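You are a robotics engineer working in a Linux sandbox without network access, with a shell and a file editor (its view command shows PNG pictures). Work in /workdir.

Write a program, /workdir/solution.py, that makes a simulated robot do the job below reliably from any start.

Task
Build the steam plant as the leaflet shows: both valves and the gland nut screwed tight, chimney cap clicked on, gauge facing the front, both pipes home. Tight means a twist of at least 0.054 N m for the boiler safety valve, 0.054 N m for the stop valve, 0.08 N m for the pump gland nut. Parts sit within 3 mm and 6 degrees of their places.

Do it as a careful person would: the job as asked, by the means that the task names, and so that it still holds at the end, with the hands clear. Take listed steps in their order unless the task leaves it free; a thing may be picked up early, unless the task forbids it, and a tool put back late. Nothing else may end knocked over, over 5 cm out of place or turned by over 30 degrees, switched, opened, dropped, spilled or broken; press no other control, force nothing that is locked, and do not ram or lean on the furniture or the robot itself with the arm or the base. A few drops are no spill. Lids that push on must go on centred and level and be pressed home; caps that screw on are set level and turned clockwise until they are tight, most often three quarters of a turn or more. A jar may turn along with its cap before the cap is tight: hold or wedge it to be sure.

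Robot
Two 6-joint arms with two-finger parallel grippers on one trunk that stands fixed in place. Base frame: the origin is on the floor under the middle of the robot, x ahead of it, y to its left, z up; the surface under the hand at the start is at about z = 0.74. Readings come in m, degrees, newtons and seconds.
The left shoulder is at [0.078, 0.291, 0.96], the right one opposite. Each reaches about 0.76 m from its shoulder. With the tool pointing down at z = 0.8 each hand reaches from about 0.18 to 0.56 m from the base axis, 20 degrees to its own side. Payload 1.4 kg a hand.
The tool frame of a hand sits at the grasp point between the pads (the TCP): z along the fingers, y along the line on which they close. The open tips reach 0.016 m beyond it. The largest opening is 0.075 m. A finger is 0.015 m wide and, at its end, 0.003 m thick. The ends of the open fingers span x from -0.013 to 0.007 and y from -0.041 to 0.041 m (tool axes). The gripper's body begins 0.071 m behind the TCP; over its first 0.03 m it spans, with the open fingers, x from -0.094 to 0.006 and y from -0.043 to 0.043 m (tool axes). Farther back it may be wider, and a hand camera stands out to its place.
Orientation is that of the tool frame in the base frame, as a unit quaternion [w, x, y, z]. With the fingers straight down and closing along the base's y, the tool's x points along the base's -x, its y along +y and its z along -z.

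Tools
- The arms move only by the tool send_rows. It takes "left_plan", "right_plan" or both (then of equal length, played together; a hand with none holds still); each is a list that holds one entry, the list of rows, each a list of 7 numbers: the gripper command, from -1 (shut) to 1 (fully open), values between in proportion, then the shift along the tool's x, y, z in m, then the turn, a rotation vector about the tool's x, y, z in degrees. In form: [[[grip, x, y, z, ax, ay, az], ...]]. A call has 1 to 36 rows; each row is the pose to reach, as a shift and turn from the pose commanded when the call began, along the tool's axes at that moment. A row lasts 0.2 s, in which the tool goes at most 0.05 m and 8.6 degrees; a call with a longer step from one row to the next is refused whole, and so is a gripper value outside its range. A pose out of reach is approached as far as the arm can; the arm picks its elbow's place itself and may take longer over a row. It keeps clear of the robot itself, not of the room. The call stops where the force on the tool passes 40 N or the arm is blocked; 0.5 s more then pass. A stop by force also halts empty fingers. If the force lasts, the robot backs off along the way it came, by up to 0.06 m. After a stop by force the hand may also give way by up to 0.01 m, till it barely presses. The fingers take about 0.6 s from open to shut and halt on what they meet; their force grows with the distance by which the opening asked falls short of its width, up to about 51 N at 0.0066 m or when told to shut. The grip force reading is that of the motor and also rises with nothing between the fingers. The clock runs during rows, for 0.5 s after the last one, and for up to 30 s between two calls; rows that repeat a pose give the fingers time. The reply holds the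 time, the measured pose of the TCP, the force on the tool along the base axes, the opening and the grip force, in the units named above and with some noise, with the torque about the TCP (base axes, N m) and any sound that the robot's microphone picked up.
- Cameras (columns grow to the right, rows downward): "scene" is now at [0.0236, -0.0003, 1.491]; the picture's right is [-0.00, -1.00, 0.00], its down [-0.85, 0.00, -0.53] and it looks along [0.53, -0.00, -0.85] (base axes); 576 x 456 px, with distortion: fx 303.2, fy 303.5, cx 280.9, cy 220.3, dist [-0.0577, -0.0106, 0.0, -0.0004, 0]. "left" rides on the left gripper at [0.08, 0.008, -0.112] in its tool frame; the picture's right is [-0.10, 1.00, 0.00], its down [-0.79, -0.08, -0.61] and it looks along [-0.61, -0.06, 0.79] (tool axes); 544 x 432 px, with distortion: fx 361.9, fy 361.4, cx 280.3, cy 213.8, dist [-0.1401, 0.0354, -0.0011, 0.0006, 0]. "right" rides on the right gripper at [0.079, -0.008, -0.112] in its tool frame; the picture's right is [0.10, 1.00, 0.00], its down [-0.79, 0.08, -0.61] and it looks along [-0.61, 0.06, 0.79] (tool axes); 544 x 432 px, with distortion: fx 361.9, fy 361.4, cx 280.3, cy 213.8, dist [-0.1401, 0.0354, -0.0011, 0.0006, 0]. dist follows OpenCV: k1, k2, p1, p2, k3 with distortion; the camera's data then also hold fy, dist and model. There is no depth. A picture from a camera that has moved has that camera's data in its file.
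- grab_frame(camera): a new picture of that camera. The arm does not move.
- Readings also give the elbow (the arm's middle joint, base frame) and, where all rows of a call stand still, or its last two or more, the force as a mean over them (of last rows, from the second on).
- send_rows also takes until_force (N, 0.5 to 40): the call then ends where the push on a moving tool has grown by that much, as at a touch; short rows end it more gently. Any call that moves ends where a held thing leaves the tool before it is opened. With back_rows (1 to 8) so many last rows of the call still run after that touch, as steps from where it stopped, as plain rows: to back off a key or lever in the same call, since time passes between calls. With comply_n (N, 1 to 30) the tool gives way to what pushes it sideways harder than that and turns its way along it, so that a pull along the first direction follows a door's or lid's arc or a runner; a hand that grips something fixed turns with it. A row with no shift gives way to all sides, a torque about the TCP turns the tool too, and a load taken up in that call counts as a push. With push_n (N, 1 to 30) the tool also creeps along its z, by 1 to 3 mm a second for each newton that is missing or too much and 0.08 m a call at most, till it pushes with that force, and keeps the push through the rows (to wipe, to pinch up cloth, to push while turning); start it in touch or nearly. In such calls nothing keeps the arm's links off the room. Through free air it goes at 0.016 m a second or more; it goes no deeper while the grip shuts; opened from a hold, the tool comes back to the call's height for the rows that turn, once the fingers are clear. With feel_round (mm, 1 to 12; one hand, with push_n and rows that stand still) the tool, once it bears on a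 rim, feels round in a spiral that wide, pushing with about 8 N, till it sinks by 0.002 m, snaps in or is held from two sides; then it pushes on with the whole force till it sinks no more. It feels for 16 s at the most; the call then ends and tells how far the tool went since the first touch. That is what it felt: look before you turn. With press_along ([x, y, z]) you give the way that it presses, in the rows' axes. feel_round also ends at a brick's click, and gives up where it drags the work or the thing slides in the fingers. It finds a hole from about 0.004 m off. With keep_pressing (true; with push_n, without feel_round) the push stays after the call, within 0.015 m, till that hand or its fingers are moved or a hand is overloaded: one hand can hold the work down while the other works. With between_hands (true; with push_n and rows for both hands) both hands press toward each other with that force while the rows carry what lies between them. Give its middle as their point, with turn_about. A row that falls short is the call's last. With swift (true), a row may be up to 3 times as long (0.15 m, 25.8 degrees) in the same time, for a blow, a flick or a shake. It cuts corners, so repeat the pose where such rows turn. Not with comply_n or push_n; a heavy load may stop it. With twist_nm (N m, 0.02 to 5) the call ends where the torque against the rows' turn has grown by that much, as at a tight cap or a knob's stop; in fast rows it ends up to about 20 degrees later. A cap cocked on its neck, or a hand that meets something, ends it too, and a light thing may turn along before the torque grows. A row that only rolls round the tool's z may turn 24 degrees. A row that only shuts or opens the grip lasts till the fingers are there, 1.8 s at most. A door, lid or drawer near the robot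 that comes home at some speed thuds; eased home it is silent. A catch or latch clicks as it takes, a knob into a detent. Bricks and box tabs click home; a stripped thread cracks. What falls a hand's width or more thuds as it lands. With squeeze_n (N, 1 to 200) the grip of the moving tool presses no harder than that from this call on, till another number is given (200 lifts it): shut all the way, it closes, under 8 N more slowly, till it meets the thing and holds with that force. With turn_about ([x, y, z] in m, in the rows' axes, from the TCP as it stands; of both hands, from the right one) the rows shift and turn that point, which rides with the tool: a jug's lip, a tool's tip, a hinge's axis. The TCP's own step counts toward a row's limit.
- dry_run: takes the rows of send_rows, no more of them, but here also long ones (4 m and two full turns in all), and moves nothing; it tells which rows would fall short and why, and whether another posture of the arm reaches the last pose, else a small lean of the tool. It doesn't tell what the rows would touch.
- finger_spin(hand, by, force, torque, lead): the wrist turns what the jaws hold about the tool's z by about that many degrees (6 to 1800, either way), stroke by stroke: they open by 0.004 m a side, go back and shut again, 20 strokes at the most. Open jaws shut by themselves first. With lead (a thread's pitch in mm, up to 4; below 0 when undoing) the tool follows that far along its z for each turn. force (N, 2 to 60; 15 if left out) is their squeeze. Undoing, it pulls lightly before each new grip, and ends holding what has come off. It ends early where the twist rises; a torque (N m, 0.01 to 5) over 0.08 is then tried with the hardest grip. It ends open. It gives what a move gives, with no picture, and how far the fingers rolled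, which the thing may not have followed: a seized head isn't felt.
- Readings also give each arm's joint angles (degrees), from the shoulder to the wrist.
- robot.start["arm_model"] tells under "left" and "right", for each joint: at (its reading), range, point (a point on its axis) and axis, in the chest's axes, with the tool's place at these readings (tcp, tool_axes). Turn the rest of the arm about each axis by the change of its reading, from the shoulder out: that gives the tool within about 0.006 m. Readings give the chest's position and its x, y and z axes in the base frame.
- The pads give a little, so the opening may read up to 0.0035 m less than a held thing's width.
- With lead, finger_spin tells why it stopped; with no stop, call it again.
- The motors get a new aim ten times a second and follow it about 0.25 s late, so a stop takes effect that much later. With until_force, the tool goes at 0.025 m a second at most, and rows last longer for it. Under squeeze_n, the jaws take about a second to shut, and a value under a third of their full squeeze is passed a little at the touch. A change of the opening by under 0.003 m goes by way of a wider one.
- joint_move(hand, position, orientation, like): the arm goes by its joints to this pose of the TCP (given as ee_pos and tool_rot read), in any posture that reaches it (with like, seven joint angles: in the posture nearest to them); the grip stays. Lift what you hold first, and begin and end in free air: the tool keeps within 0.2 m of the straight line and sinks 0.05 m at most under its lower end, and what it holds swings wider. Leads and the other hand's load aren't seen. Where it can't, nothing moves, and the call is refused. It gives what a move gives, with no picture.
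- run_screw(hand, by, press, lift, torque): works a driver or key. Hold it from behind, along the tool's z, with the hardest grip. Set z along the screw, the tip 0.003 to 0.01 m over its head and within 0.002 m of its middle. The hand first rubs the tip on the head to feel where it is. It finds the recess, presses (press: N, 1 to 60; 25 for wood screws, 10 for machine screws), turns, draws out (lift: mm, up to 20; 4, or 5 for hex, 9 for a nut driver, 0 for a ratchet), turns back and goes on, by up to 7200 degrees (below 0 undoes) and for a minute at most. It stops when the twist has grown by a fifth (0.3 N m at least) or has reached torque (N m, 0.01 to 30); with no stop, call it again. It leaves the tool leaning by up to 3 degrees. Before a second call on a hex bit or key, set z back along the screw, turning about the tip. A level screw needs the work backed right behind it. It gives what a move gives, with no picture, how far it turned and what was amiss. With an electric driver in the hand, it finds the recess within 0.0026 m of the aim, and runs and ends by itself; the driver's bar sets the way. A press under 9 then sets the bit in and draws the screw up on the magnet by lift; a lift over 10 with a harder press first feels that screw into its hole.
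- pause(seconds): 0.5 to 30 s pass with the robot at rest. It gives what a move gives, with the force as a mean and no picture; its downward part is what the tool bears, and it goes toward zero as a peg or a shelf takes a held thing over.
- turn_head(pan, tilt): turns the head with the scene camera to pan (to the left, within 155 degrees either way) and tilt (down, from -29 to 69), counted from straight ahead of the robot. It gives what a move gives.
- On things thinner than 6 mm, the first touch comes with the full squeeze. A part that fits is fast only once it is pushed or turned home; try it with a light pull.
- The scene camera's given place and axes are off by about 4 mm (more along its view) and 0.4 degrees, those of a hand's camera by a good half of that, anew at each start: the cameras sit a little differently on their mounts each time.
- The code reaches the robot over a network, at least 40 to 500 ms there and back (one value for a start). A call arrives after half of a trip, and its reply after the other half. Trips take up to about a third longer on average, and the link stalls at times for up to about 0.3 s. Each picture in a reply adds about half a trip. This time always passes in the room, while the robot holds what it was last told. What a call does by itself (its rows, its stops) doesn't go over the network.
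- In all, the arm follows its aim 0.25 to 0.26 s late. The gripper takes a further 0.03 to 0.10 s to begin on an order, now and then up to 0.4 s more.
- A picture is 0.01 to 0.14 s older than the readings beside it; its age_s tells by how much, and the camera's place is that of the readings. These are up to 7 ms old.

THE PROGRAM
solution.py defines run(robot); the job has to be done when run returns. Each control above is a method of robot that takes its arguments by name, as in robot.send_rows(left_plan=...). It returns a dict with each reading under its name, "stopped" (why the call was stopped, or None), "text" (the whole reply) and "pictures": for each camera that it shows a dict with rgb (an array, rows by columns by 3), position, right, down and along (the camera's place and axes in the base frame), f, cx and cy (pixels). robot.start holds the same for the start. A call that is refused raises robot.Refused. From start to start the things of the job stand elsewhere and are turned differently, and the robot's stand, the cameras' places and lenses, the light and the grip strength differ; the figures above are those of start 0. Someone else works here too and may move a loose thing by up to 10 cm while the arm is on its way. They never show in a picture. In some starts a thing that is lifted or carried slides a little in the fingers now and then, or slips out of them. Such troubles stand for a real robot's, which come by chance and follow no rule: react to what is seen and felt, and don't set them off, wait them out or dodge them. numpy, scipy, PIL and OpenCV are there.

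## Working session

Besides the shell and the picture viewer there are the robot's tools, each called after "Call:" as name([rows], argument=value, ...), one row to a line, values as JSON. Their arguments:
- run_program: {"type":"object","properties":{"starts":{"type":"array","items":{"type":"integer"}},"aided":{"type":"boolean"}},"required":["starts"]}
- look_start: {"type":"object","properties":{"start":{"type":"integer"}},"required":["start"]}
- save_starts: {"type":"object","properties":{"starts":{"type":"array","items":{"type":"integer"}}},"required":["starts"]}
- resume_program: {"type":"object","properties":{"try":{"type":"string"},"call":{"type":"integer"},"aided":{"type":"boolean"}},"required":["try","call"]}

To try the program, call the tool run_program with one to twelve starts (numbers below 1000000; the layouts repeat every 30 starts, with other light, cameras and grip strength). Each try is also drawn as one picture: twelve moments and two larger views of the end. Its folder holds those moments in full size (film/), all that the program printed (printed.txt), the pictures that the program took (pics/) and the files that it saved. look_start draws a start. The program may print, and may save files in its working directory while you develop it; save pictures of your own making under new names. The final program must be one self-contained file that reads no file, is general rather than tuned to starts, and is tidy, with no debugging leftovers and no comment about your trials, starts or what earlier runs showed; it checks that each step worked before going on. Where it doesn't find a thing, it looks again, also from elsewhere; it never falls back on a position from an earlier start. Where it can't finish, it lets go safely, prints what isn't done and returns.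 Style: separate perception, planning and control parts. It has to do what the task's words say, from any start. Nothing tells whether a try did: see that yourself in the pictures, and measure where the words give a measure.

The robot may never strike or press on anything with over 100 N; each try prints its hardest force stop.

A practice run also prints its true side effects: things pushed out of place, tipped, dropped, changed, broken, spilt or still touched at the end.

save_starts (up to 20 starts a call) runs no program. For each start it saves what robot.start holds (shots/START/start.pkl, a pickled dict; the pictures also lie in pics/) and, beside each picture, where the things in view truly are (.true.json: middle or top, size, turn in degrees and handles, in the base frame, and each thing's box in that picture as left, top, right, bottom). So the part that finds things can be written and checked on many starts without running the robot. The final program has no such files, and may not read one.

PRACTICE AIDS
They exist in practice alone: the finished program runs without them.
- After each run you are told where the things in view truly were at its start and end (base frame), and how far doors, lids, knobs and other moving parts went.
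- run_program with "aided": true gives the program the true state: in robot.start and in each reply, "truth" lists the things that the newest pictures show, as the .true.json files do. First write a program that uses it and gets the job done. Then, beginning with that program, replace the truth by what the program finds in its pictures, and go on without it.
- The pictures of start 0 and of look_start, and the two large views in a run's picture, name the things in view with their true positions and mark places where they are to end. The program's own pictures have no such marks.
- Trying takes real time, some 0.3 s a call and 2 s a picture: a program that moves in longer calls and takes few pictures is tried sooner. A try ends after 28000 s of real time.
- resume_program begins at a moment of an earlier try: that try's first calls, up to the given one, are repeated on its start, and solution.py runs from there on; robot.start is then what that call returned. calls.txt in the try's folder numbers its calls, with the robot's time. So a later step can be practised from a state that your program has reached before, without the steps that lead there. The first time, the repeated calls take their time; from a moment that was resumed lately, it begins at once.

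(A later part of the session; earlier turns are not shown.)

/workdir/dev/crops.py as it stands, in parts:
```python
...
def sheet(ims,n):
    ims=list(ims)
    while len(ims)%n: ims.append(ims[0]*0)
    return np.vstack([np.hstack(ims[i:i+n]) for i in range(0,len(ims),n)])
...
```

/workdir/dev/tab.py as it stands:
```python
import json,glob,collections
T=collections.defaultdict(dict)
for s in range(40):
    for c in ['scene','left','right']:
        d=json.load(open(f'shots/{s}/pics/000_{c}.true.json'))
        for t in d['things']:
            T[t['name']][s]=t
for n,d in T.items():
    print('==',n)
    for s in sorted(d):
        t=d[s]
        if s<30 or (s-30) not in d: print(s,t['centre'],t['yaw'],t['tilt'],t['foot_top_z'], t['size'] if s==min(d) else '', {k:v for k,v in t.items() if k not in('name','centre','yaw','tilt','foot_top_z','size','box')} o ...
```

```bash
cd /workdir; cat src/20_fit.py src/30_arm.py
```

```text
# =============================================================================
# Perception: fitting poses to picture edges
# =============================================================================

def information(position, angle):
    """Inverse covariance of a pose from standard deviations, single or by axis."""
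    spread = np.r_[np.broadcast_to(position, 3), np.broadcast_to(angle, 3)]
    return np.diag(spread ** -2.0)


class Frame:
    """A pose relative to a parent frame. With a prior it is free to move in a fit."""

    def __init__(self, local, parent=None):
        self.local, self.parent = np.array(local), parent
        self.prior = self.info = None

    @property
    def world(self):
        return self.local if self.parent is None else self.parent.world @ self.local

    def chain(self):
        return [self] + (self.parent.chain() if self.parent else [])

    def loosen(self, info, prior=None):
        self.prior, self.info = (self.local.copy() if prior is None else prior), info
        return self


class Body(Frame):
    def __init__(self, name, shape, local, parent=None):
        super().__init__(local, parent)
        self.name, self.shape = name, shape

    @property
    def middle(self):
        return carry(self.world, self.shape.middle)


class View(Frame):
    """A picture with the pose of its camera (x right, y down, z along the view)."""

    def __init__(self, picture, local, parent=None):
        super().__init__(local, parent)
        self.image = cv2.GaussianBlur(np.float32(picture["rgb"]), (0, 0), 0.6)
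        self.size = np.array(self.image.shape[1::-1])
        self.focal = np.array([picture["f"], picture.get("fy", picture["f"])])
        self.centre = np.array([picture["cx"], picture["cy"]])
        self.lens = np.array(picture.get("dist", np.zeros(5)), float)
        self.grain = np.median(abs(np.diff(self.image[::3], axis=1))) * 1.5 + 0.3
        self.screens = []
        self._edge_maps = {}

    def pixels(self, points):
        """Picture positions of points given in the camera's frame."""
        flat = points[..., :2] / np.maximum(points[..., 2:], 1e-3)
        x, y = flat[..., 0], flat[..., 1]
        k1, k2, p1, p2, _ = self.lens
        r2 = np.minimum(x * x + y * y, 2.0)
        gain = 1 + r2 * (k1 + k2 * r2)
        bent = np.stack([x * gain + 2 * p1 * x * y + p2 * (r2 + 2 * x * x),
                         y * gain + 2 * p2 * x * y + p1 * (r2 + 2 * y * y)], -1)
        return bent * self.focal + self.centre

    def project(self, points):
        return self.pixels(carry(inverse(self.world), points))

    def rays(self, pixels):
        matrix = np.array([[self.focal[0], 0, self.centre[0]], [0, self.focal[1], self.centre[1]],
                           [0, 0, 1]])
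        flat = cv2.undistortPoints(np.float64(pixels).reshape(-1, 1, 2), matrix, self.lens)[:, 0]
        return unit(np.c_[flat, np.ones(len(flat))]) @ self.world[:3, :3].T

    def on_level(self, pixels, height):
        eye, rays = self.world[:3, 3], self.rays(pixels)
        return eye + rays * ((height - eye[2]) / np.minimum(rays[:, 2], -1e-3))[:, None]

    def contains(self, pixels, margin=3):
        return ((pixels > margin) & (pixels < self.size - 1 - margin)).all(-1)

    def sample(self, pixels):
        grid = np.float32(pixels).reshape(-1, pixels.shape[-2], 2)
        values = cv2.remap(self.image, grid, None, cv2.INTER_LINEAR, borderMode=cv2.BORDER_REPLICATE)
        return values.reshape(pixels.shape[:-1] + (3,))

    def edge_maps(self, blur):
        """For each of a few directions, how near a picture edge across that direction lies."""
        if blur not in self._edge_maps:
            colour = self.image @ COLOUR_AXES
            dx, dy = (cv2.Sobel(colour, cv2.CV_32F, *d) / 8 for d in ((1, 0), (0, 1)))
            xx, yy, xy = dot(dx, dx), dot(dy, dy), dot(dx, dy)
            angle, size = 0.5 * np.arctan2(2 * xy, xx - yy), np.sqrt(xx + yy)
            ratio = size / (2.0 * self.grain + 0.035 * colour[..., 0])
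            crest = (size / (cv2.dilate(size, np.ones((3, 3))) + 1e-6)) ** 4
            strength = crest * ratio ** 3 / (1 + ratio ** 3)
            maps = []
            for direction in np.arange(DIRECTIONS) * np.pi / DIRECTIONS:
                layer = np.float32(strength * np.cos(angle - direction) ** 10)
                near = np.minimum(cv2.GaussianBlur(layer, (0, 0), blur) * 1.6 * blur, 1)
                maps.append(near - 0.6 * cv2.blur(near, (int(8 * blur) + 1,) * 2))
            self._edge_maps[blur] = np.pad(np.float32(maps), [(0, 0)] + [(MAP_MARGIN,) * 2] * 2)
        return self._edge_maps[blur]

    def sees(self, points, bodies):
        """Which world points are in the picture and hidden by none of the bodies."""
        local = carry(inverse(self.world), points)
        seen = (local[:, 2] > 0.03) & self.contains(self.pixels(local))
        for body in list(bodies) + self.screens:
            if not seen.any():
                break
            to_body = inverse(body.world)
            index = np.flatnonzero(seen)
            seen[index] = ~body.shape.hides(carry(to_body, points[index]),
                                            carry(to_body, self.world[:3, 3]))
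        return seen


COLOUR_AXES = np.float32([[0.33, 0.34, 0.33], [0.9, -0.9, 0], [0.4, 0.4, -0.8]]).T
PROFILE_STEP = 0.5
DIRECTIONS = 8
MAP_MARGIN = 80


class Outline:
    """The visible edges of one body in one view, and their matches in the picture."""

    def __init__(self, view, body, others=(), spacing=2.0):
        self.view, self.body = view, body
        world = body.world
        eye = carry(inverse(world), view.world[:3, 3])
        points, tangent, normal, weight, rim = body.shape.outline(eye)
        index = np.flatnonzero(weight > 0)
        cell = np.c_[view.project(carry(world, points[index])) // spacing,
                     np.linalg.norm(points[index] - eye, axis=1) // (4 * MM)].astype(np.int64)
        order = np.argsort(-weight[index], kind="stable")
        keys = (cell @ [1 << 40, 1 << 20, 1])[order]
        index = index[order[np.unique(keys, return_index=True)[1]]]
        probes = points[index] + 0.25 * MM * normal[index] + MM * unit(eye - points[index])
        self.index = index[view.sees(carry(world, probes), {body, *others})]
        self.points, self.tangent = points[self.index], tangent[self.index]
        self.normal, self.weight, self.rim = normal[self.index], weight[self.index], rim[self.index]

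    def __len__(self):
        return len(self.points)

    def place(self):
        """Projects the edges: their pixels and the directions across them, outward."""
        to_camera = inverse(self.view.world) @ self.body.world
        self.camera_points = carry(to_camera, self.points)
        self.pixels = self.view.pixels(self.camera_points)
        along, out = (self.view.pixels(self.camera_points + 1e-4 * v @ to_camera[:3, :3].T)
                      - self.pixels for v in (self.tangent, self.normal))
        self.along = unit(along)
        self.across = self.along[:, ::-1] * [1, -1]
        self.across *= np.where(dot(self.across, out) < 0, -1, 1)[:, None]

    def search(self, reach):
        """Finds the edges in the picture within reach of each model edge, with their strength."""
        self.place()
        steps = np.arange(-reach - 2, reach + 2.01, PROFILE_STEP)
        line = self.pixels[:, None] + self.across[:, None] * steps[:, None]
        colour = sum(self.view.sample(line + side * self.along[:, None]) for side in (-1, 0, 1)) / 3
        colour = colour @ COLOUR_AXES
        change = np.linalg.norm(colour[:, 3:] - colour[:, :-3], axis=2) / 1.5
        light = (colour[:, 3:, 0] + colour[:, :-3, 0]) / 2
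        left, mid, right = change[:, :-2], change[:, 1:-1], change[:, 2:]
        peak = (mid > left) & (mid >= right)
        centre = (steps[3:] + steps[:-3])[1:-1] / 2
        self.offsets = centre + PROFILE_STEP * 0.5 * (left - right) / np.minimum(
            left - 2 * mid + right, -1e-6) * peak
        ratio = mid / (2.0 * self.view.grain + 0.035 * light[:, 1:-1])
        self.strength = peak * ratio ** 3 / (1 + ratio ** 3) * (1 + 0.25 * np.log1p(ratio))
        self.anchor, self.direction = self.pixels, self.across

    def match(self, spread):
        """Soft assignment: the miss of each edge in pixels, and how much it counts."""
        self.place()
        miss = self.offsets - dot(self.pixels - self.anchor, self.direction)[:, None]
        chance = self.strength * np.exp(-0.5 * (miss / spread) ** 2)
        total = chance.sum(1) + 1e-9
        mean = (chance * miss).sum(1) / total
        scatter = np.maximum((chance * miss ** 2).sum(1) / total - mean ** 2, 0)
        return mean, self.weight * total / (total + 0.2) / (1 + 2 * scatter / spread ** 2)

    def gradient(self):
        """How each edge's pixel offset changes as its point moves in the world."""
        point = self.camera_points
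        flat = point[:, :2] / point[:, 2:]
        r2 = dot(flat, flat)[:, None]
        k1, k2 = self.view.lens[:2]
        across = self.direction * self.view.focal
        across = (across * (1 + r2 * (k1 + k2 * r2))
                  + 2 * (k1 + 2 * k2 * r2) * flat * dot(flat, across)[:, None])
        return (np.c_[across, -dot(across, flat)] / point[:, 2:]) @ self.view.world[:3, :3].T

    def slide(self, reach, blur):
        """Summed edge evidence for every shift of the whole outline by up to reach pixels."""
        self.place()
        maps, side = self.view.edge_maps(blur), 2 * reach + 1
        bins = np.round(np.arctan2(self.across[:, 1], self.across[:, 0]) / np.pi * DIRECTIONS)
        corners = np.round(self.pixels.clip(0, self.view.size - 1)).astype(int) + MAP_MARGIN - reach
        score = np.zeros((side, side), np.float32)
        for (u, v), layer, weight in zip(corners, bins.astype(int) % DIRECTIONS, self.weight):
            score += maps[layer, v:v + side, u:u + side] * np.float32(weight)
        return score

    def support(self, spread=0.9):
        """The share of the edges that the picture bears out."""
        if len(self) < 5:
            return 0.0
        self.search(2)
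        found = np.minimum(self.strength, 1) * np.exp(-0.5 * (self.offsets / spread) ** 2)
        return float(np.average(found.max(1), weights=self.weight ** 2))


EDGE_NOISE = 1.2


def normal_equations(outlines, free, spread):
    count = 6 * len(free)
    matrix, vector = np.zeros((count, count)), np.zeros(count)
    for outline in outlines:
        miss, weight = outline.match(spread)
        gradient, world = outline.gradient(), carry(outline.body.world, outline.points)
        jacobian = np.zeros((len(miss), count))
        moved, watching = outline.body.chain(), outline.view.chain()
        for i, frame in enumerate(free):
            sign = (frame in moved) - (frame in watching)
            if sign:
                place = frame.world
                local = gradient @ place[:3, :3]
                jacobian[:, 6 * i:6 * i + 6] = sign * np.c_[
                    local, cross(carry(inverse(place), world), local)]
        weighted = jacobian.T * (weight / (EDGE_NOISE ** 2 + spread ** 2))
        matrix += weighted @ jacobian
        vector += weighted @ miss
    for i, frame in enumerate(free):
        block = slice(6 * i, 6 * i + 6)
        matrix[block, block] += frame.info
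        vector[block] -= frame.info @ twist_between(frame.prior, frame.local)
    return matrix, vector


def fit(pairs, free, others=(), spreads=(4, 2, 1, 0.7), rounds=4):
    """Moves the free frames till the bodies' edges meet the pictures' edges.

    Returns the outlines by (view, body) and each free frame's covariance."""
    matrix, outlines = np.eye(6 * len(free)), {}
    for stage, spread in enumerate(spreads):
        if stage in (0, len(spreads) - 2):
            outlines = {pair: Outline(*pair, others) for pair in pairs}
        seen = [outline for outline in outlines.values() if len(outline) > 4]
        for outline in seen:
            outline.search(np.ceil(2.5 * spread + 1))
        for _ in range(rounds):
            matrix, vector = normal_equations(seen, free, spread)
            step = np.linalg.solve(matrix, vector).reshape(-1, 6)
            for frame, twist in zip(free, step):
                frame.local = frame.local @ twist_to_pose(1.3 * twist)
    covariance = np.linalg.inv(matrix)
    return outlines, [covariance[6 * i:6 * i + 6, 6 * i:6 * i + 6] for i in range(len(free))]



def best_shift(score):
    row, column = np.unravel_index(score.argmax(), score.shape)
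    return np.array([column, row]) - len(score) // 2

# =============================================================================
# Planning: the model of an arm
# =============================================================================

JOINT_AXES = (2, 1, 1, 1, 0, 2)
LINKS = np.array([(20, 0, 0), (0, 0, 264), (245, 0, 60), (0, 0, -74), (0, 0, 0),
                  (-44, 0, -166.3)]) * MM
FLIP = np.diag([-1.0, 1.0, -1.0])
UPPER_ARM, FOREARM = np.linalg.norm(LINKS[1]), np.linalg.norm(LINKS[2])
FOREARM_SLANT = np.arctan2(LINKS[2, 0], LINKS[2, 2])
MASSES = (0, 1.47, 1.0, 0, 0.85, 0.9)
MASS_SHARES = (0, 0.5, 0.5, 0, 0, 0.4)
COMPLIANCE = np.array([0, 0.04, 0.02, 0.34, 1.33, 0]) * DEG
LEAST_ELBOW_BEND = 16 * DEG

# The errors of an arm: its stand (6), its joints' zeros (6) and its camera's mount (6).
STAND, ZEROS, MOUNT = slice(0, 6), slice(6, 12), slice(12, 18)
ERROR_MEAN = np.r_[0, 0, 0, 0, -0.95 * DEG, 0, np.zeros(6), 0, 0, 0, -0.3 * DEG, 0, 0]
ERROR_SPREAD = np.r_[np.array([9, 6, 5]) * MM, np.array([0.3, 0.5, 0.4]) * DEG,
                     np.array([0.4, 0.4, 0.6, 2.3, 2.3, 2.6]) * DEG,
                     np.full(3, 2.5 * MM), np.full(3, 0.25 * DEG)]


def axis_rotations(axis, angles):
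    out = np.zeros(np.shape(angles) + (3, 3))
    i, j = (axis + 1) % 3, (axis + 2) % 3
    out[..., axis, axis] = 1
    out[..., i, i] = out[..., j, j] = np.cos(angles)
    out[..., j, i] = np.sin(angles)
    out[..., i, j] = -out[..., j, i]
    return out


def forward(base, angles):
    """The tool's poses, the joints' places (the TCP last) and their axes, for joint angles."""
    angles = np.asarray(angles)
    rot = np.broadcast_to(base[:3, :3], angles.shape[:-1] + (3, 3))
    places, axes = [np.broadcast_to(base[:3, 3], angles.shape[:-1] + (3,))], []
    for joint, (axis, link) in enumerate(zip(JOINT_AXES, LINKS)):
        axes.append(rot[..., axis])
        rot = rot @ axis_rotations(axis, angles[..., joint])
        places.append(places[-1] + rot @ link)
    tool = np.zeros(angles.shape[:-1] + (4, 4))
    tool[..., :3, :3], tool[..., :3, 3], tool[..., 3, 3] = rot @ FLIP, places[-1], 1
    return tool, np.stack(places, -2), np.stack(axes, -2)


def backward(base, tools):
    """The elbow-up joint angles for tool poses; beyond reach the elbow is straight."""
    local = inverse(base) @ tools
    rot = local[..., :3, :3] @ FLIP
    wrist = local[..., :3, 3] - rot @ LINKS[5]
    yaw = np.arctan2(wrist[..., 1], wrist[..., 0])
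    rot = axis_rotations(2, -yaw) @ rot
    lean = np.arctan2(rot[..., 0, 2], rot[..., 2, 2])
    out = np.hypot(wrist[..., 0], wrist[..., 1]) - LINKS[3, 2] * np.sin(lean) - LINKS[0, 0]
    up = wrist[..., 2] - LINKS[3, 2] * np.cos(lean)
    bend = np.arccos(np.clip((out ** 2 + up ** 2 - UPPER_ARM ** 2 - FOREARM ** 2)
                             / (2 * UPPER_ARM * FOREARM), -1, 1))
    shoulder = np.arctan2(out, up) - np.arctan2(FOREARM * np.sin(bend),
                                                UPPER_ARM + FOREARM * np.cos(bend))
    elbow = bend - FOREARM_SLANT
    return np.stack([yaw, shoulder, elbow, lean - shoulder - elbow,
                     -np.arcsin(np.clip(rot[..., 1, 2], -1, 1)),
                     np.arctan2(rot[..., 1, 0], rot[..., 1, 1])], -1)


def sag(angles):
    """How far the weight of the arm bends each joint past its motor."""
    _, places, axes = forward(np.eye(4), angles)
    centres = places[..., :-1, :] + np.diff(places, axis=-2) * np.array(MASS_SHARES)[:, None]
    weights = 9.81 * np.array(MASSES)[:, None]
    moment = np.cumsum((centres * weights)[..., ::-1, :], -2)[..., ::-1, :]
    lever = moment - places[..., :-1, :] * np.cumsum(weights[::-1], 0)[::-1]
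    return COMPLIANCE * dot(cross(lever, -UP), axes)


def quaternion_pose(position, quaternion):
    return pose(Rotation.from_quat(np.roll(quaternion, -1)).as_matrix(), position)


def camera_pose(picture):
    axes = np.array([picture["right"], picture["down"], picture["along"]]).T
    return pose(Rotation.from_matrix(axes).as_matrix(), picture["position"])


class ArmModel:
    """An arm as its motors read it, and the estimate of how the true arm differs from that."""

    def __init__(self, side, start):
        self.side = side
        model = start["arm_model"][side]
        chest = camera_pose(dict(zip(("right", "down", "along"), start["chest axes"]),
                                 position=start["chest position"]))
        self.base = chest @ shift(*model["point"][0][:2], model["point"][1][2])
        ends = [self.angles(readings) for readings in np.transpose(model["range"])]
        self.low, self.high = np.minimum(*ends), np.maximum(*ends)
        self.low[2] = LEAST_ELBOW_BEND - FOREARM_SLANT
        self.mount = inverse(self.read_pose(start)) @ camera_pose(start["pictures"][side])
        self.error, self.covariance = ERROR_MEAN.copy(), np.diag(ERROR_SPREAD ** 2)

    def angles(self, readings):
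        sign = 1 if self.side == "left" else -1
        return ((np.delete(readings, 2) - [0, 0, 90, 90, 90, 0]) * [-sign, 1, 1, 1, sign, sign]) * DEG

    def read_pose(self, reply):
        return quaternion_pose(reply[self.side + "_ee_pos"], reply[self.side + "_tool_rot"])

    def read_angles(self, reply):
        """The joint angles, refined by the more finely rounded tool position."""
        angles = self.angles(reply[self.side + "_joint angles"])
        tool, places, axes = forward(self.base, angles)
        lever = cross(axes, places[-1] - places[:-1]).T
        miss = reply[self.side + "_ee_pos"] - tool[:3, 3]
        return angles + lever.T @ np.linalg.solve(lever @ lever.T + 0.005 * np.eye(3), miss)

    def chain(self, angles, error=None):
        error = self.error if error is None else error
        return forward(self.base @ twist_to_pose(error[STAND]), angles + error[ZEROS] + sag(angles))

    def tool(self, angles):
        """The true pose of the tool at these motor angles."""
        return self.chain(angles)[0]

    def solve(self, tools, exact=True):
        """The motor angles that truly bring the tool to these poses."""
        angles = backward(self.base @ twist_to_pose(self.error[STAND]), tools)
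        return angles - self.error[ZEROS] - (sag(angles) if exact else 0)

    def leeway(self, angles):
        """The distance to the nearest joint limit; below zero a pose is out of reach."""
        low = self.low - self.error[ZEROS] * [0, 0, 1, 0, 0, 0]
        return np.minimum(angles - low, self.high - angles).min(-1)

    def camera_mount(self, error=None):
        return self.mount @ twist_to_pose((self.error if error is None else error)[MOUNT])

    def camera(self, angles, error=None):
        return self.chain(angles, error)[0] @ self.camera_mount(error)

    def expect(self, predict):
        """A pose that depends on the errors, its derivative by them and its covariance."""
        centre, step = predict(self.error), 1e-5
        jacobian = np.transpose([twist_between(centre, predict(self.error + step * one)) / step
                                 for one in np.eye(len(self.error))])
        return centre, jacobian, jacobian @ self.covariance @ jacobian.T

    def learn(self, jacobian, spread, correction, remaining):
        """Takes in a pose that a fit moved by correction, from covariance spread to remaining."""
        gain = self.covariance @ jacobian.T @ np.linalg.inv(spread)
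        self.error = self.error + gain @ correction
        self.covariance = self.covariance - gain @ (spread - remaining) @ gain.T
```

```bash
cd /workdir; cat src/40_hand.py; cat dev/rec.py dev/viz.py dev/build.py dev/crops.py; cat solution.py
```

```text
# =============================================================================
# Control: one arm
# =============================================================================

ROW_SHIFT, ROW_TURN, MOST_ROWS = 45 * MM, 8 * DEG, 36
WIDEST = 75 * MM
STIFFNESS = np.array([80.0, 80, 80, 40, 10, 10])
POSE_SCATTER = np.diag(np.r_[np.full(3, 0.6 * MM), np.full(3, 0.15 * DEG)] ** 2)
FINGERS = {side: finger_shape(side) for side in (1, -1)}
SLIDERS = {side: slider_shape(side) for side in (1, -1)}
PALM = palm_shape()
LINK = Shape(20 * MM, 20 * MM).rod(WHITE, 42, -40, 300).done()


class Trouble(Exception):
    """A step did not go as planned."""


def gripper_bodies(tool, opening):
    bodies = [Body("palm", PALM, np.eye(4), tool)]
    for side in (1, -1):
        place = shift(y=side * opening / 2)
        bodies += [Body("finger", FINGERS[side], place, tool),
                   Body("slider", SLIDERS[side], place, tool)]
    return bodies


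def straight(start, goal, step=5 * MM):
    """Poses along a straight line, without the first."""
    twist = twist_between(start, goal)
    count = int(max(np.linalg.norm(twist[:3]) / step, np.linalg.norm(twist[3:]) / (4 * DEG))) + 1
    return np.array([start @ twist_to_pose(twist * (i + 1) / count) for i in range(count)])


class Hand:
    """Moves one arm and keeps track of its aim, its true pose and its load."""

    def __init__(self, rig, side):
        self.rig, self.side = rig, side
        self.model = ArmModel(side, rig.robot.start)
        self.frame = Frame(np.eye(4))
        self.correction = np.eye(4)
        self.load = None
        self.asked = WIDEST
        self.read(rig.robot.start)
        self.aim = self.angles

    def read(self, reply):
        self.angles = self.model.read_angles(reply)
        self.opening = reply[self.side + "_finger_gap"]
        self.force = np.array(reply.get(self.side + "_mean force",
                                        reply[self.side + "_contact_force"]))
        self.refresh()

    def refresh(self):
        self.frame.local = self.correction @ self.model.tool(self.angles)

    @property
    def pose(self):
        return self.frame.local

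    def solve(self, poses):
        return self.model.solve(inverse(self.correction) @ poses)

    def bodies(self):
        """The gripper and the long links as they now stand."""
        places = self.model.chain(self.angles)[1]
        links = [Body("link", LINK, pose(basis(b - a), a)) for a, b in zip(places[1:3], places[2:4])]
        return gripper_bodies(Frame(self.pose), self.opening) + links

    def send(self, aims, opening=None, **options):
        """Plays motor angles as rows, one a row."""
        self.asked = self.asked if opening is None else float(np.clip(opening, 0, WIDEST))
        for first in range(0, len(aims), MOST_ROWS):
            batch = np.asarray(aims[first:first + MOST_ROWS])
            origin = forward(self.model.base, self.aim)[0]
            rows = [[2 * self.asked / WIDEST - 1,
                     *(twist_between(origin, tool) / [1, 1, 1, DEG, DEG, DEG]).tolist()]
                    for tool in forward(self.model.base, batch)[0]]
            reply = self.rig.call("send_rows", **{self.side + "_plan": [rows]}, **options)
            self.aim = self.angles if reply["stopped"] else batch[-1]
            if reply["stopped"]:
                break
        return reply

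    def paced(self, path, pace):
        """Rows along a path of motor angles, eased in and out, at a share of the top speed."""
        path = np.vstack([self.aim, path])
        fine = np.vstack([path[:1]] + [np.linspace(a, b, int(abs(b - a).max() / (2 * DEG)) + 2)[1:]
                                       for a, b in zip(path, path[1:])])
        tools = forward(self.model.base, fine)[0]
        shifts = np.linalg.norm(np.diff(tools[:, :3, 3], axis=0), axis=1)
        turns = np.arccos(np.clip(((tools[1:, :3, :3] * tools[:-1, :3, :3]).sum((1, 2)) - 1) / 2, -1, 1))
        cost = np.r_[0, np.cumsum(np.maximum(shifts / ROW_SHIFT, turns / ROW_TURN) + 1e-9)] / pace
        speeds = np.ones(int(cost[-1] + 2))
        speeds[[0, -1]] = 0.5
        marks = np.cumsum(speeds) * cost[-1] / speeds.sum()
        return np.transpose([np.interp(marks, cost, joint) for joint in fine.T])

    def follow(self, path, pace=1.0, opening=None, **options):
        return self.send(self.paced(path, pace), opening, **options)

    def travel(self, path, pace=1.0, opening=None):
        """A move through free air, after which the aim is tied to the readings anew."""
        self.correction = np.eye(4)
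        reply = self.follow(path, pace, opening)
        if reply["stopped"]:
            raise Trouble(f"the {self.side} arm was stopped: {reply['stopped']}")
        self.aim = self.aim + 0.3 * (self.angles - self.aim)

    def yielding(self, angles, force):
        """By how much the aims must lead the joints for the tool to exert a force."""
        _, places, axes = forward(self.model.base, angles)
        return cross(axes, places[-1] - places[:-1]) @ force / STIFFNESS

    def look(self):
        """A picture from the hand's camera, placed by the readings."""
        picture = self.rig.call("grab_frame", camera=self.side)["pictures"][self.side]
        return self.view_of(picture)

    def view_of(self, picture):
        place, jacobian, spread = self.model.expect(lambda error: self.model.camera(self.angles, error))
        view = View(picture, place)
        view.hand, view.angles, view.jacobian = self, self.angles, jacobian
        view.loosen(np.linalg.inv(spread + POSE_SCATTER))
        view.tool = Frame(inverse(self.model.camera_mount()), view)
        view.screens = gripper_bodies(view.tool, self.opening) + self.rig.other(self).bodies()
        return view


class Rig:
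    """The link to the robot."""

    def __init__(self, robot):
        self.robot = robot
        self.hands = [Hand(self, side) for side in ("left", "right")]
        self.text = ""

    def other(self, hand):
        return self.hands[hand is self.hands[0]]

    def call(self, name, **arguments):
        try:
            reply = getattr(self.robot, name)(**arguments)
        except self.robot.Refused as refusal:
            raise Trouble(f"{name} was refused: {refusal}") from refusal
        if "left_ee_pos" in reply:
            self.text = reply["text"]
            for hand in self.hands:
                hand.read(reply)
        return reply

    def overview(self, pan, tilt):
        """A picture from the head camera."""
        self.call("turn_head", pan=pan, tilt=tilt)
        picture = self.call("grab_frame", camera="scene")["pictures"]["scene"]
        view = View(picture, camera_pose(picture)).loosen(information(5 * MM, 0.5 * DEG))
        view.screens = [body for hand in self.hands for body in hand.bodies()]
        return view
"""wraps the robot: logs calls, keeps truth and pictures"""
import pickle,time,numpy as np,cv2
class Rec:
    def __init__(s,robot,keep=True):
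        s._r=robot; s.start=robot.start; s.Refused=robot.Refused; s.log=[]; s.truth={}; s.n=0; s.keep=keep; s._up(robot.start)
    def _up(s,r):
        for t in r.get('truth',[]): s.truth[t['name']]=t
    def __getattr__(s,name):
        def f(**k):
            r=getattr(s._r,name)(**k); s._up(r); s.n+=1
            if s.keep: s.log.append((name,k,r))
            return r
        return f
    def save(s,**extra): pickle.dump(dict(start=s.start,log=s.log,truth=s.truth,**extra),open('rec.pkl','wb'))
import os; os.environ.setdefault('OPENBLAS_NUM_THREADS','1')
from S import *
import S
from crops import load,sheet
np.set_printoptions(precision=2,suppress=True,linewidth=200)
NAMES={'gas burner':'burner','firebox':'firebox','upright boiler':'boiler','tall chimney':'chimney','small boiler gauge':'gauge','feed pump':'pump','pump ram':'ram','copper feed tank':'tank','water strainer':'strainer','feed tank lid':'lid','wide copper pipe':'wide_pipe','narrow copper pipe':'narrow_pipe','boiler safety valve':'safety_valve','stop valve':'stop_valve','copper chimney cap':'cap','pump gland nut':'nut'}
def cam_pose(p):
    u,_,vt=np.linalg.svd(np.array([p['right'],p['down'],p['along']]).T); return pose(u@vt,p['position'])
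def draw(view,outlines,centre=None,half=None,size=400,color=(0,255,0),flip=True,rgb=None,label=''):
    if centre is None: uv=view.size/2; s=size/view.size[0]; shape=(size,int(size*view.size[1]/view.size[0]))
    else:
        uv=view.project(centre); z=carry(inverse(view.world),centre)[2]; s=size/2/(half*view.focal[0]/z); shape=(size,size)
    if flip: s=-s
    M=np.array([[s,0,shape[0]/2-s*uv[0]],[0,s,shape[1]/2-s*uv[1]]])
    src=np.uint8(view.image.clip(0,255)) if rgb is None else rgb
    im=cv2.warpAffine(np.ascontiguousarray(src[...,::-1]),M,shape,flags=cv2.INTER_CUBIC)
    for o in outlines:
        if not len(o): continue
        o.place()
        for p,r in zip(o.pixels@M[:,:2].T+M[:,2],o.rim):
            cv2.circle(im,(int(p[0]*16),int(p[1]*16)),8,color if r else (255,255,0),-1,cv2.LINE_AA,4)
    cv2.putText(im,label,(3,14),0,0.45,(255,0,0),1)
    return im
def truth_pose(t,shape):
    R=rotation(UP*t['yaw']*DEG); return pose(R,np.array(t['centre'])-R@shape.middle)
import glob,sys
def source(skip=()):
    return '\n'.join(open(f).read().rstrip('\n')+'\n' for f in sorted(glob.glob('/workdir/src/*.py')))
if __name__=='__main__':
    open('/workdir/dev/S.py','w').write(source())
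    if len(sys.argv)>1: open('/workdir/solution.py','w').write(source())
import cv2,numpy as np,pickle,sys
def load(runs):
    out=[]
    for r in runs:
        for i,e in enumerate(pickle.load(open(f'/workdir/runs/{r}/log.pkl','rb'))['log']): e['run']=r; e['i']=i; out.append(e)
    return out
def proj(p,X):
    R=np.array([p['right'],p['down'],p['along']]); c=(np.array(X)-p['position'])@R.T
    x=c[...,:2]/c[...,2:]; r2=(x**2).sum(-1,keepdims=True); x=x*(1+p['dist'][0]*r2+p['dist'][1]*r2**2)
    return x*[p['f'],p['fy']]+[p['cx'],p['cy']],c[...,2]
def sheet(ims,n):
    ims=list(ims)
    while len(ims)%n: ims.append(ims[0]*0)
    return np.vstack([np.hstack(ims[i:i+n]) for i in range(0,len(ims),n)])
def crop(e,name,half,size):
    uv,z=proj(e['pic'],e['truth'][name]['centre']); h=half*e['pic']['f']/z; s=size/2/h
    M=np.array([[-s,0,size/2+s*uv[0]],[0,-s,size/2+s*uv[1]]])
    im=cv2.warpAffine(e['pic']['rgb'][...,::-1],M,(size,size),flags=cv2.INTER_CUBIC)
    cv2.putText(im,f"{e['run'][-2:]}:{e['i']}",(3,14),0,0.45,(255,0,0),1); return im
import os,sys; os.environ['OPENBLAS_NUM_THREADS']='1'; sys.path.insert(0,'/workdir/dev')
from S import *
from rec import Rec
SURVEY=[(0.30,0.20,1.0,-20,12),(0.24,0.12,0.97,-45,-5),(0.44,0.14,0.98,-30,22),(0.40,0.17,0.97,50,12),(0.46,0.38,1.0,10,22),(0.37,0.50,0.97,-65,10),(0.25,0.36,0.98,15,-5)]
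def run(robot):
    R=Rec(robot); rig=Rig(R); L,Rt=rig.hands
    def go(h,x,y,z,yaw,p,roll=0,**k): h.travel([h.solve(pose(tool_rotation(yaw*DEG,p*DEG,roll*DEG),(x,y,z)))],**k)
    def park(h,s): go(h,.22,s*.5,1.02,s*50,10,opening=0)
    for h,s in zip(rig.hands,(1,-1)): park(h,s)
    rig.overview(0,54)
    for h,s in zip(rig.hands,(1,-1)):
        for x,y,z,yaw,p in SURVEY: go(h,x,s*y,z,s*yaw,p); h.look()
        park(h,s)
    rig.overview(20,50); rig.overview(-20,50)
    n=len(R.log); T=R.truth; extra=[]
    if os.getcwd().endswith(('start9','start12')):
        c=np.array(T['wide copper pipe']['centre'])+[0.135,0.015,0]
        def lookat(h,t,yaw,p,d,op=.075):
            Rm=tool_rotation(yaw*DEG,p*DEG); M=h.model.mount; at=t-Rm@(M[:3,3]+M[:3,2]*d); a=h.solve(pose(Rm,at)); print(at,h.model.leeway(a)/DEG)
            if h.model.leeway(a)>0:
                h.travel([h.solve(pose(Rm,[at[0],at[1],max(at[2],.93)])),a] if at[2]<.93 else [a],opening=op); h.look()
        for nm in('copper feed tank','feed pump'):
            t=np.array(T[nm]['centre']); yaw=heading(t-Rt.model.base[:3,3])/DEG
            for p,back in((-5,.06),(0,.03),(10,.07)): lookat(Rt,t+back*np.array([np.cos(yaw*DEG),np.sin(yaw*DEG),0])+[0,0,.02],yaw,p,.2)
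        go(Rt,.36,-.22,1.0,50,60,opening=.075)
        for a in((.36,.12,.90,0,0,0),(.40,.12,.92,0,35,0),(.36,.12,.90,0,0,70),(.36,.12,.90,0,0,-60)):
            go(L,*a,opening=.075); Rt.look()
        park(Rt,-1)
        for y in(-.06,.06): go(L,c[0]+.12,c[1]+y+.03,.92,-10,62,opening=.075); L.look()
        for p in(5,35):
            go(L,c[0],c[1]+.045,.92,-25,p,opening=0); go(L,c[0],c[1]+.045,.80,-25,p)
            T0=L.pose.copy(); rr=L.follow(L.solve(straight(T0,shift(z=-.05)@T0)),.2,until_force=4); print(rr['text'][:400]); L.aim=L.angles; T0=L.pose.copy(); a0=L.aim
            for d in(0,2,4,6,8,12,16,20,12,4,0,-4):
                r=L.send([L.solve(shift(z=-d*MM)@T0)]*4); extra.append((p,d,L.aim,L.angles,r['left_mean force'],r['left_torque'],r['stopped']))
                print(p,d,((L.aim-L.angles)/DEG).round(2),r['left_mean force'],r['left_torque'],((L.pose-T0)[:3,3]*1e3).round(1),r['stopped'])
                if r['stopped']: break
            L.follow(L.solve(straight(L.pose,shift(z=.05)@T0)))
        go(L,.3,.25,1,0,10)
    R.save(n=n,extra=extra)
```

```bash
cd /workdir; ls start0 start0/pics pics runs shots/0 shots/0/pics; ls runs/010_start9 runs/010_start9/pics | head -60
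```

```text
pics:

runs:
002_start1
004_start0
005_start12
005_start25
005_start9
006_start9
007_start9
008_start15
008_start16
008_start21
008_start24
009_start0
009_start16
010_start1
010_start10
010_start12
010_start15
010_start2
010_start20
010_start21
010_start24
010_start29
010_start3
010_start8
010_start9

shots/0:
pics
start.pkl

shots/0/pics:
000_left.json
000_left.png
000_left.true.json
000_right.json
000_right.png
000_right.true.json
000_scene.json
000_scene.png
000_scene.true.json

start0:
pics

start0/pics:
000_left.json
000_left.png
000_right.json
000_right.png
000_scene.json
000_scene.png
runs/010_start9:
calls.txt
film
film.png
pics
printed.txt
rec.pkl
solution.py

runs/010_start9/pics:
000_left.json
000_left.png
000_right.json
000_right.png
000_scene.json
000_scene.png
005_scene.json
005_scene.png
007_left.json
007_left.png
009_left.json
009_left.png
012_left.json
012_left.png
015_left.json
015_left.png
017_left.json
017_left.png
020_left.json
020_left.png
022_left.json
022_left.png
026_right.json
026_right.png
028_right.json
028_right.png
031_right.json
031_right.png
033_right.json
033_right.png
036_right.json
036_right.png
038_right.json
038_right.png
041_right.json
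041_right.png
044_scene.json
044_scene.png
046_scene.json
046_scene.png
048_right.json
048_right.png
051_right.json
051_right.png
053_right.json
053_right.png
056_right.json
056_right.png
058_right.json
058_right.png
```

View /workdir/start0/pics/000_scene.png

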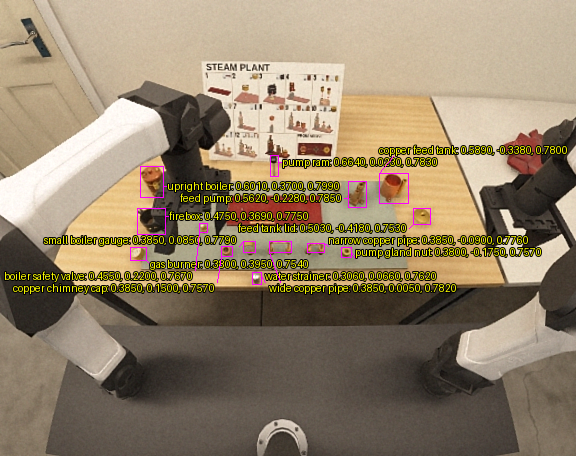

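```bash
cd /workdir; python3 - <<'E'
import sys; sys.path.insert(0,'dev')
import cv2,glob,numpy as np
from crops import sheet
fs=sorted(glob.glob('runs/010_start9/pics/*.png'))
print([f.split('/')[-1] for f in fs])
ims=[cv2.resize(cv2.imread(f),(544,432)) for f in fs]
ims=[im if 'scene' in f else im[::-1,::-1] for im,f in zip(ims,fs)]
cv2.imwrite('/tmp/a.png',sheet(ims[3:12],3))
cv2.imwrite('/tmp/b.png',sheet(ims[20:32],3))
E
python3 dev/tab.py | head -50
```

```text
['000_left.png', '000_right.png', '000_scene.png', '005_scene.png', '007_left.png', '009_left.png', '012_left.png', '015_left.png', '017_left.png', '020_left.png', '022_left.png', '026_right.png', '028_right.png', '031_right.png', '033_right.png', '036_right.png', '038_right.png', '041_right.png', '044_scene.png', '046_scene.png', '048_right.png', '051_right.png', '053_right.png', '056_right.png', '058_right.png', '060_right.png', '064_right.png', '067_right.png', '069_right.png', '072_right.png', '076_left.png', '078_left.png']
== gas burner
0 [0.38, 0.395, 0.754] 16.0 18 [0.739, 0.769] [0.034, 0.034, 0.018] 
1 [0.612, 0.358, 0.749] -67.0 0 [0.74, 0.758]  
2 [0.313, -0.035, 0.749] 10.0 0 [0.74, 0.758]  
3 [0.312, 0.079, 0.749] -162.0 0 [0.74, 0.758]  
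4 [0.363, -0.043, 0.749] -178.0 0 [0.74, 0.758]  
5 [0.373, -0.068, 0.754] 130.0 20 [0.738, 0.771]  
6 [0.307, -0.096, 0.749] -79.0 0 [0.74, 0.758]  
7 [0.276, 0.051, 0.755] -173.0 23 [0.739, 0.771]  
8 [0.33, 0.363, 0.756] 18.0 31 [0.738, 0.775]  
9 [0.373, -0.049, 0.758] -176.0 0 [0.749, 0.767]  
10 [0.367, 0.407, 0.753] 67.0 16 [0.739, 0.768]  
11 [0.416, 0.106, 0.749] -89.0 0 [0.74, 0.758]  
12 [0.577, 0.196, 0.758] 113.0 0 [0.749, 0.767]  
13 [0.514, 0.361, 0.758] 115.0 0 [0.749, 0.767]  
14 [0.374, 0.28, 0.758] 69.0 0 [0.749, 0.767]  
15 [0.561, 0.142, 0.758] 30.0 0 [0.749, 0.767]  
16 [0.267, -0.087, 0.749] 163.0 0 [0.74, 0.758]  
17 [0.652, 0.336, 0.753] -65.0 16 [0.738, 0.768]  
18 [0.35, 0.264, 0.749] 149.0 0 [0.74, 0.758]  
19 [0.7, 0.276, 0.754] -20.0 17 [0.739, 0.769]  
20 [0.421, 0.157, 0.754] 7.0 18 [0.739, 0.768]  
21 [0.533, 0.404, 0.758] 162.0 0 [0.749, 0.767]  
22 [0.684, 0.146, 0.758] 120.0 0 [0.749, 0.767]  
23 [0.312, 0.115, 0.749] 84.0 0 [0.74, 0.758]  
24 [0.277, 0.284, 0.755] 106.0 25 [0.738, 0.773]  
25 [0.273, 0.233, 0.754] -113.0 20 [0.738, 0.77]  
26 [0.496, 0.512, 0.749] -13.0 0 [0.74, 0.758]  
27 [0.261, 0.357, 0.749] 177.0 0 [0.74, 0.758]  
28 [0.379, 0.109, 0.758] 95.0 0 [0.749, 0.767]  
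29 [0.512, 0.514, 0.749] 123.0 0 [0.74, 0.758]  
== firebox
0 [0.475, 0.369, 0.775] -29.0 0 [0.749, 0.801] [0.057, 0.086, 0.052] 
1 [0.415, 0.308, 0.775] 87.0 0 [0.749, 0.801]  
2 [0.377, 0.346, 0.775] -163.0 0 [0.749, 0.801]  
3 [0.602, 0.362, 0.766] 81.0 0 [0.74, 0.792]  
4 [0.453, 0.456, 0.771] -76.0 10 [0.738, 0.803]  
5 [0.454, 0.358, 0.772] 7.0 8 [0.74, 0.803]  
6 [0.431, 0.449, 0.766] 56.0 0 [0.74, 0.792]  
7 [0.313, 0.376, 0.775] -5.0 0 [0.749, 0.801]  
8 [0.628, 0.442, 0.775] 124.0 0 [0.749, 0.801]  
9 [0.291, 0.359, 0.775] -121.0 0 [0.749, 0.801]  
10 [0.611, 0.609, 0.766] 0.0 0 [0.74, 0.792]  
11 [0.516, 0.331, 0.775] -161.0 0 [0.749, 0.801]  
12 [0.406, 0.513, 0.766] 104.0 0 [0.74, 0.792]  
13 [0.651, 0.241, 0.772] 3.0 14 [0.739, 0.805]  
14 [0.382, 0.377, 0.775] -38.0 0 [0.749, 0.801]  
15 [0.314, 0.23, 0.775] 60.0 0 [0.749, 0.801]  
16 [0.342, 0.346, 0.773] -27.0 10 [0.738, 0.807]  
17 [0.449, 0.512, 0.775] -33.0 0 [0.749, 0.801]  Traceback (most recent call last):
  File "/workdir/dev/tab.py", line 12, in <module>
    if s<30 or (s-30) not in d: print(s,t['centre'],t['yaw'],t['tilt'],t['foot_top_z'], t['size'] if s==min(d) else '', {k:v for k,v in t.items() if k not in('name','centre','yaw','tilt','foot_top_z','size','box')} or '')
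                                ~~~~~^^^^^^^^^^^^^^^^^^^^^^^^^^^^^^^^^^^^^^^^^^^^^^^^^^^^^^^^^^^^^^^^^^^^^^^^^^^^^^^^^^^^^^^^^^^^^^^^^^^^^^^^^^^^^^^^^^^^^^^^^^^^^^^^^^^^^^^^^^^^^^^^^^^^^^^^^^^^^^^^^^^^^^^^^^^^^^^^^^^^^^^^
BrokenPipeError: [Errno 32] Broken pipe
```

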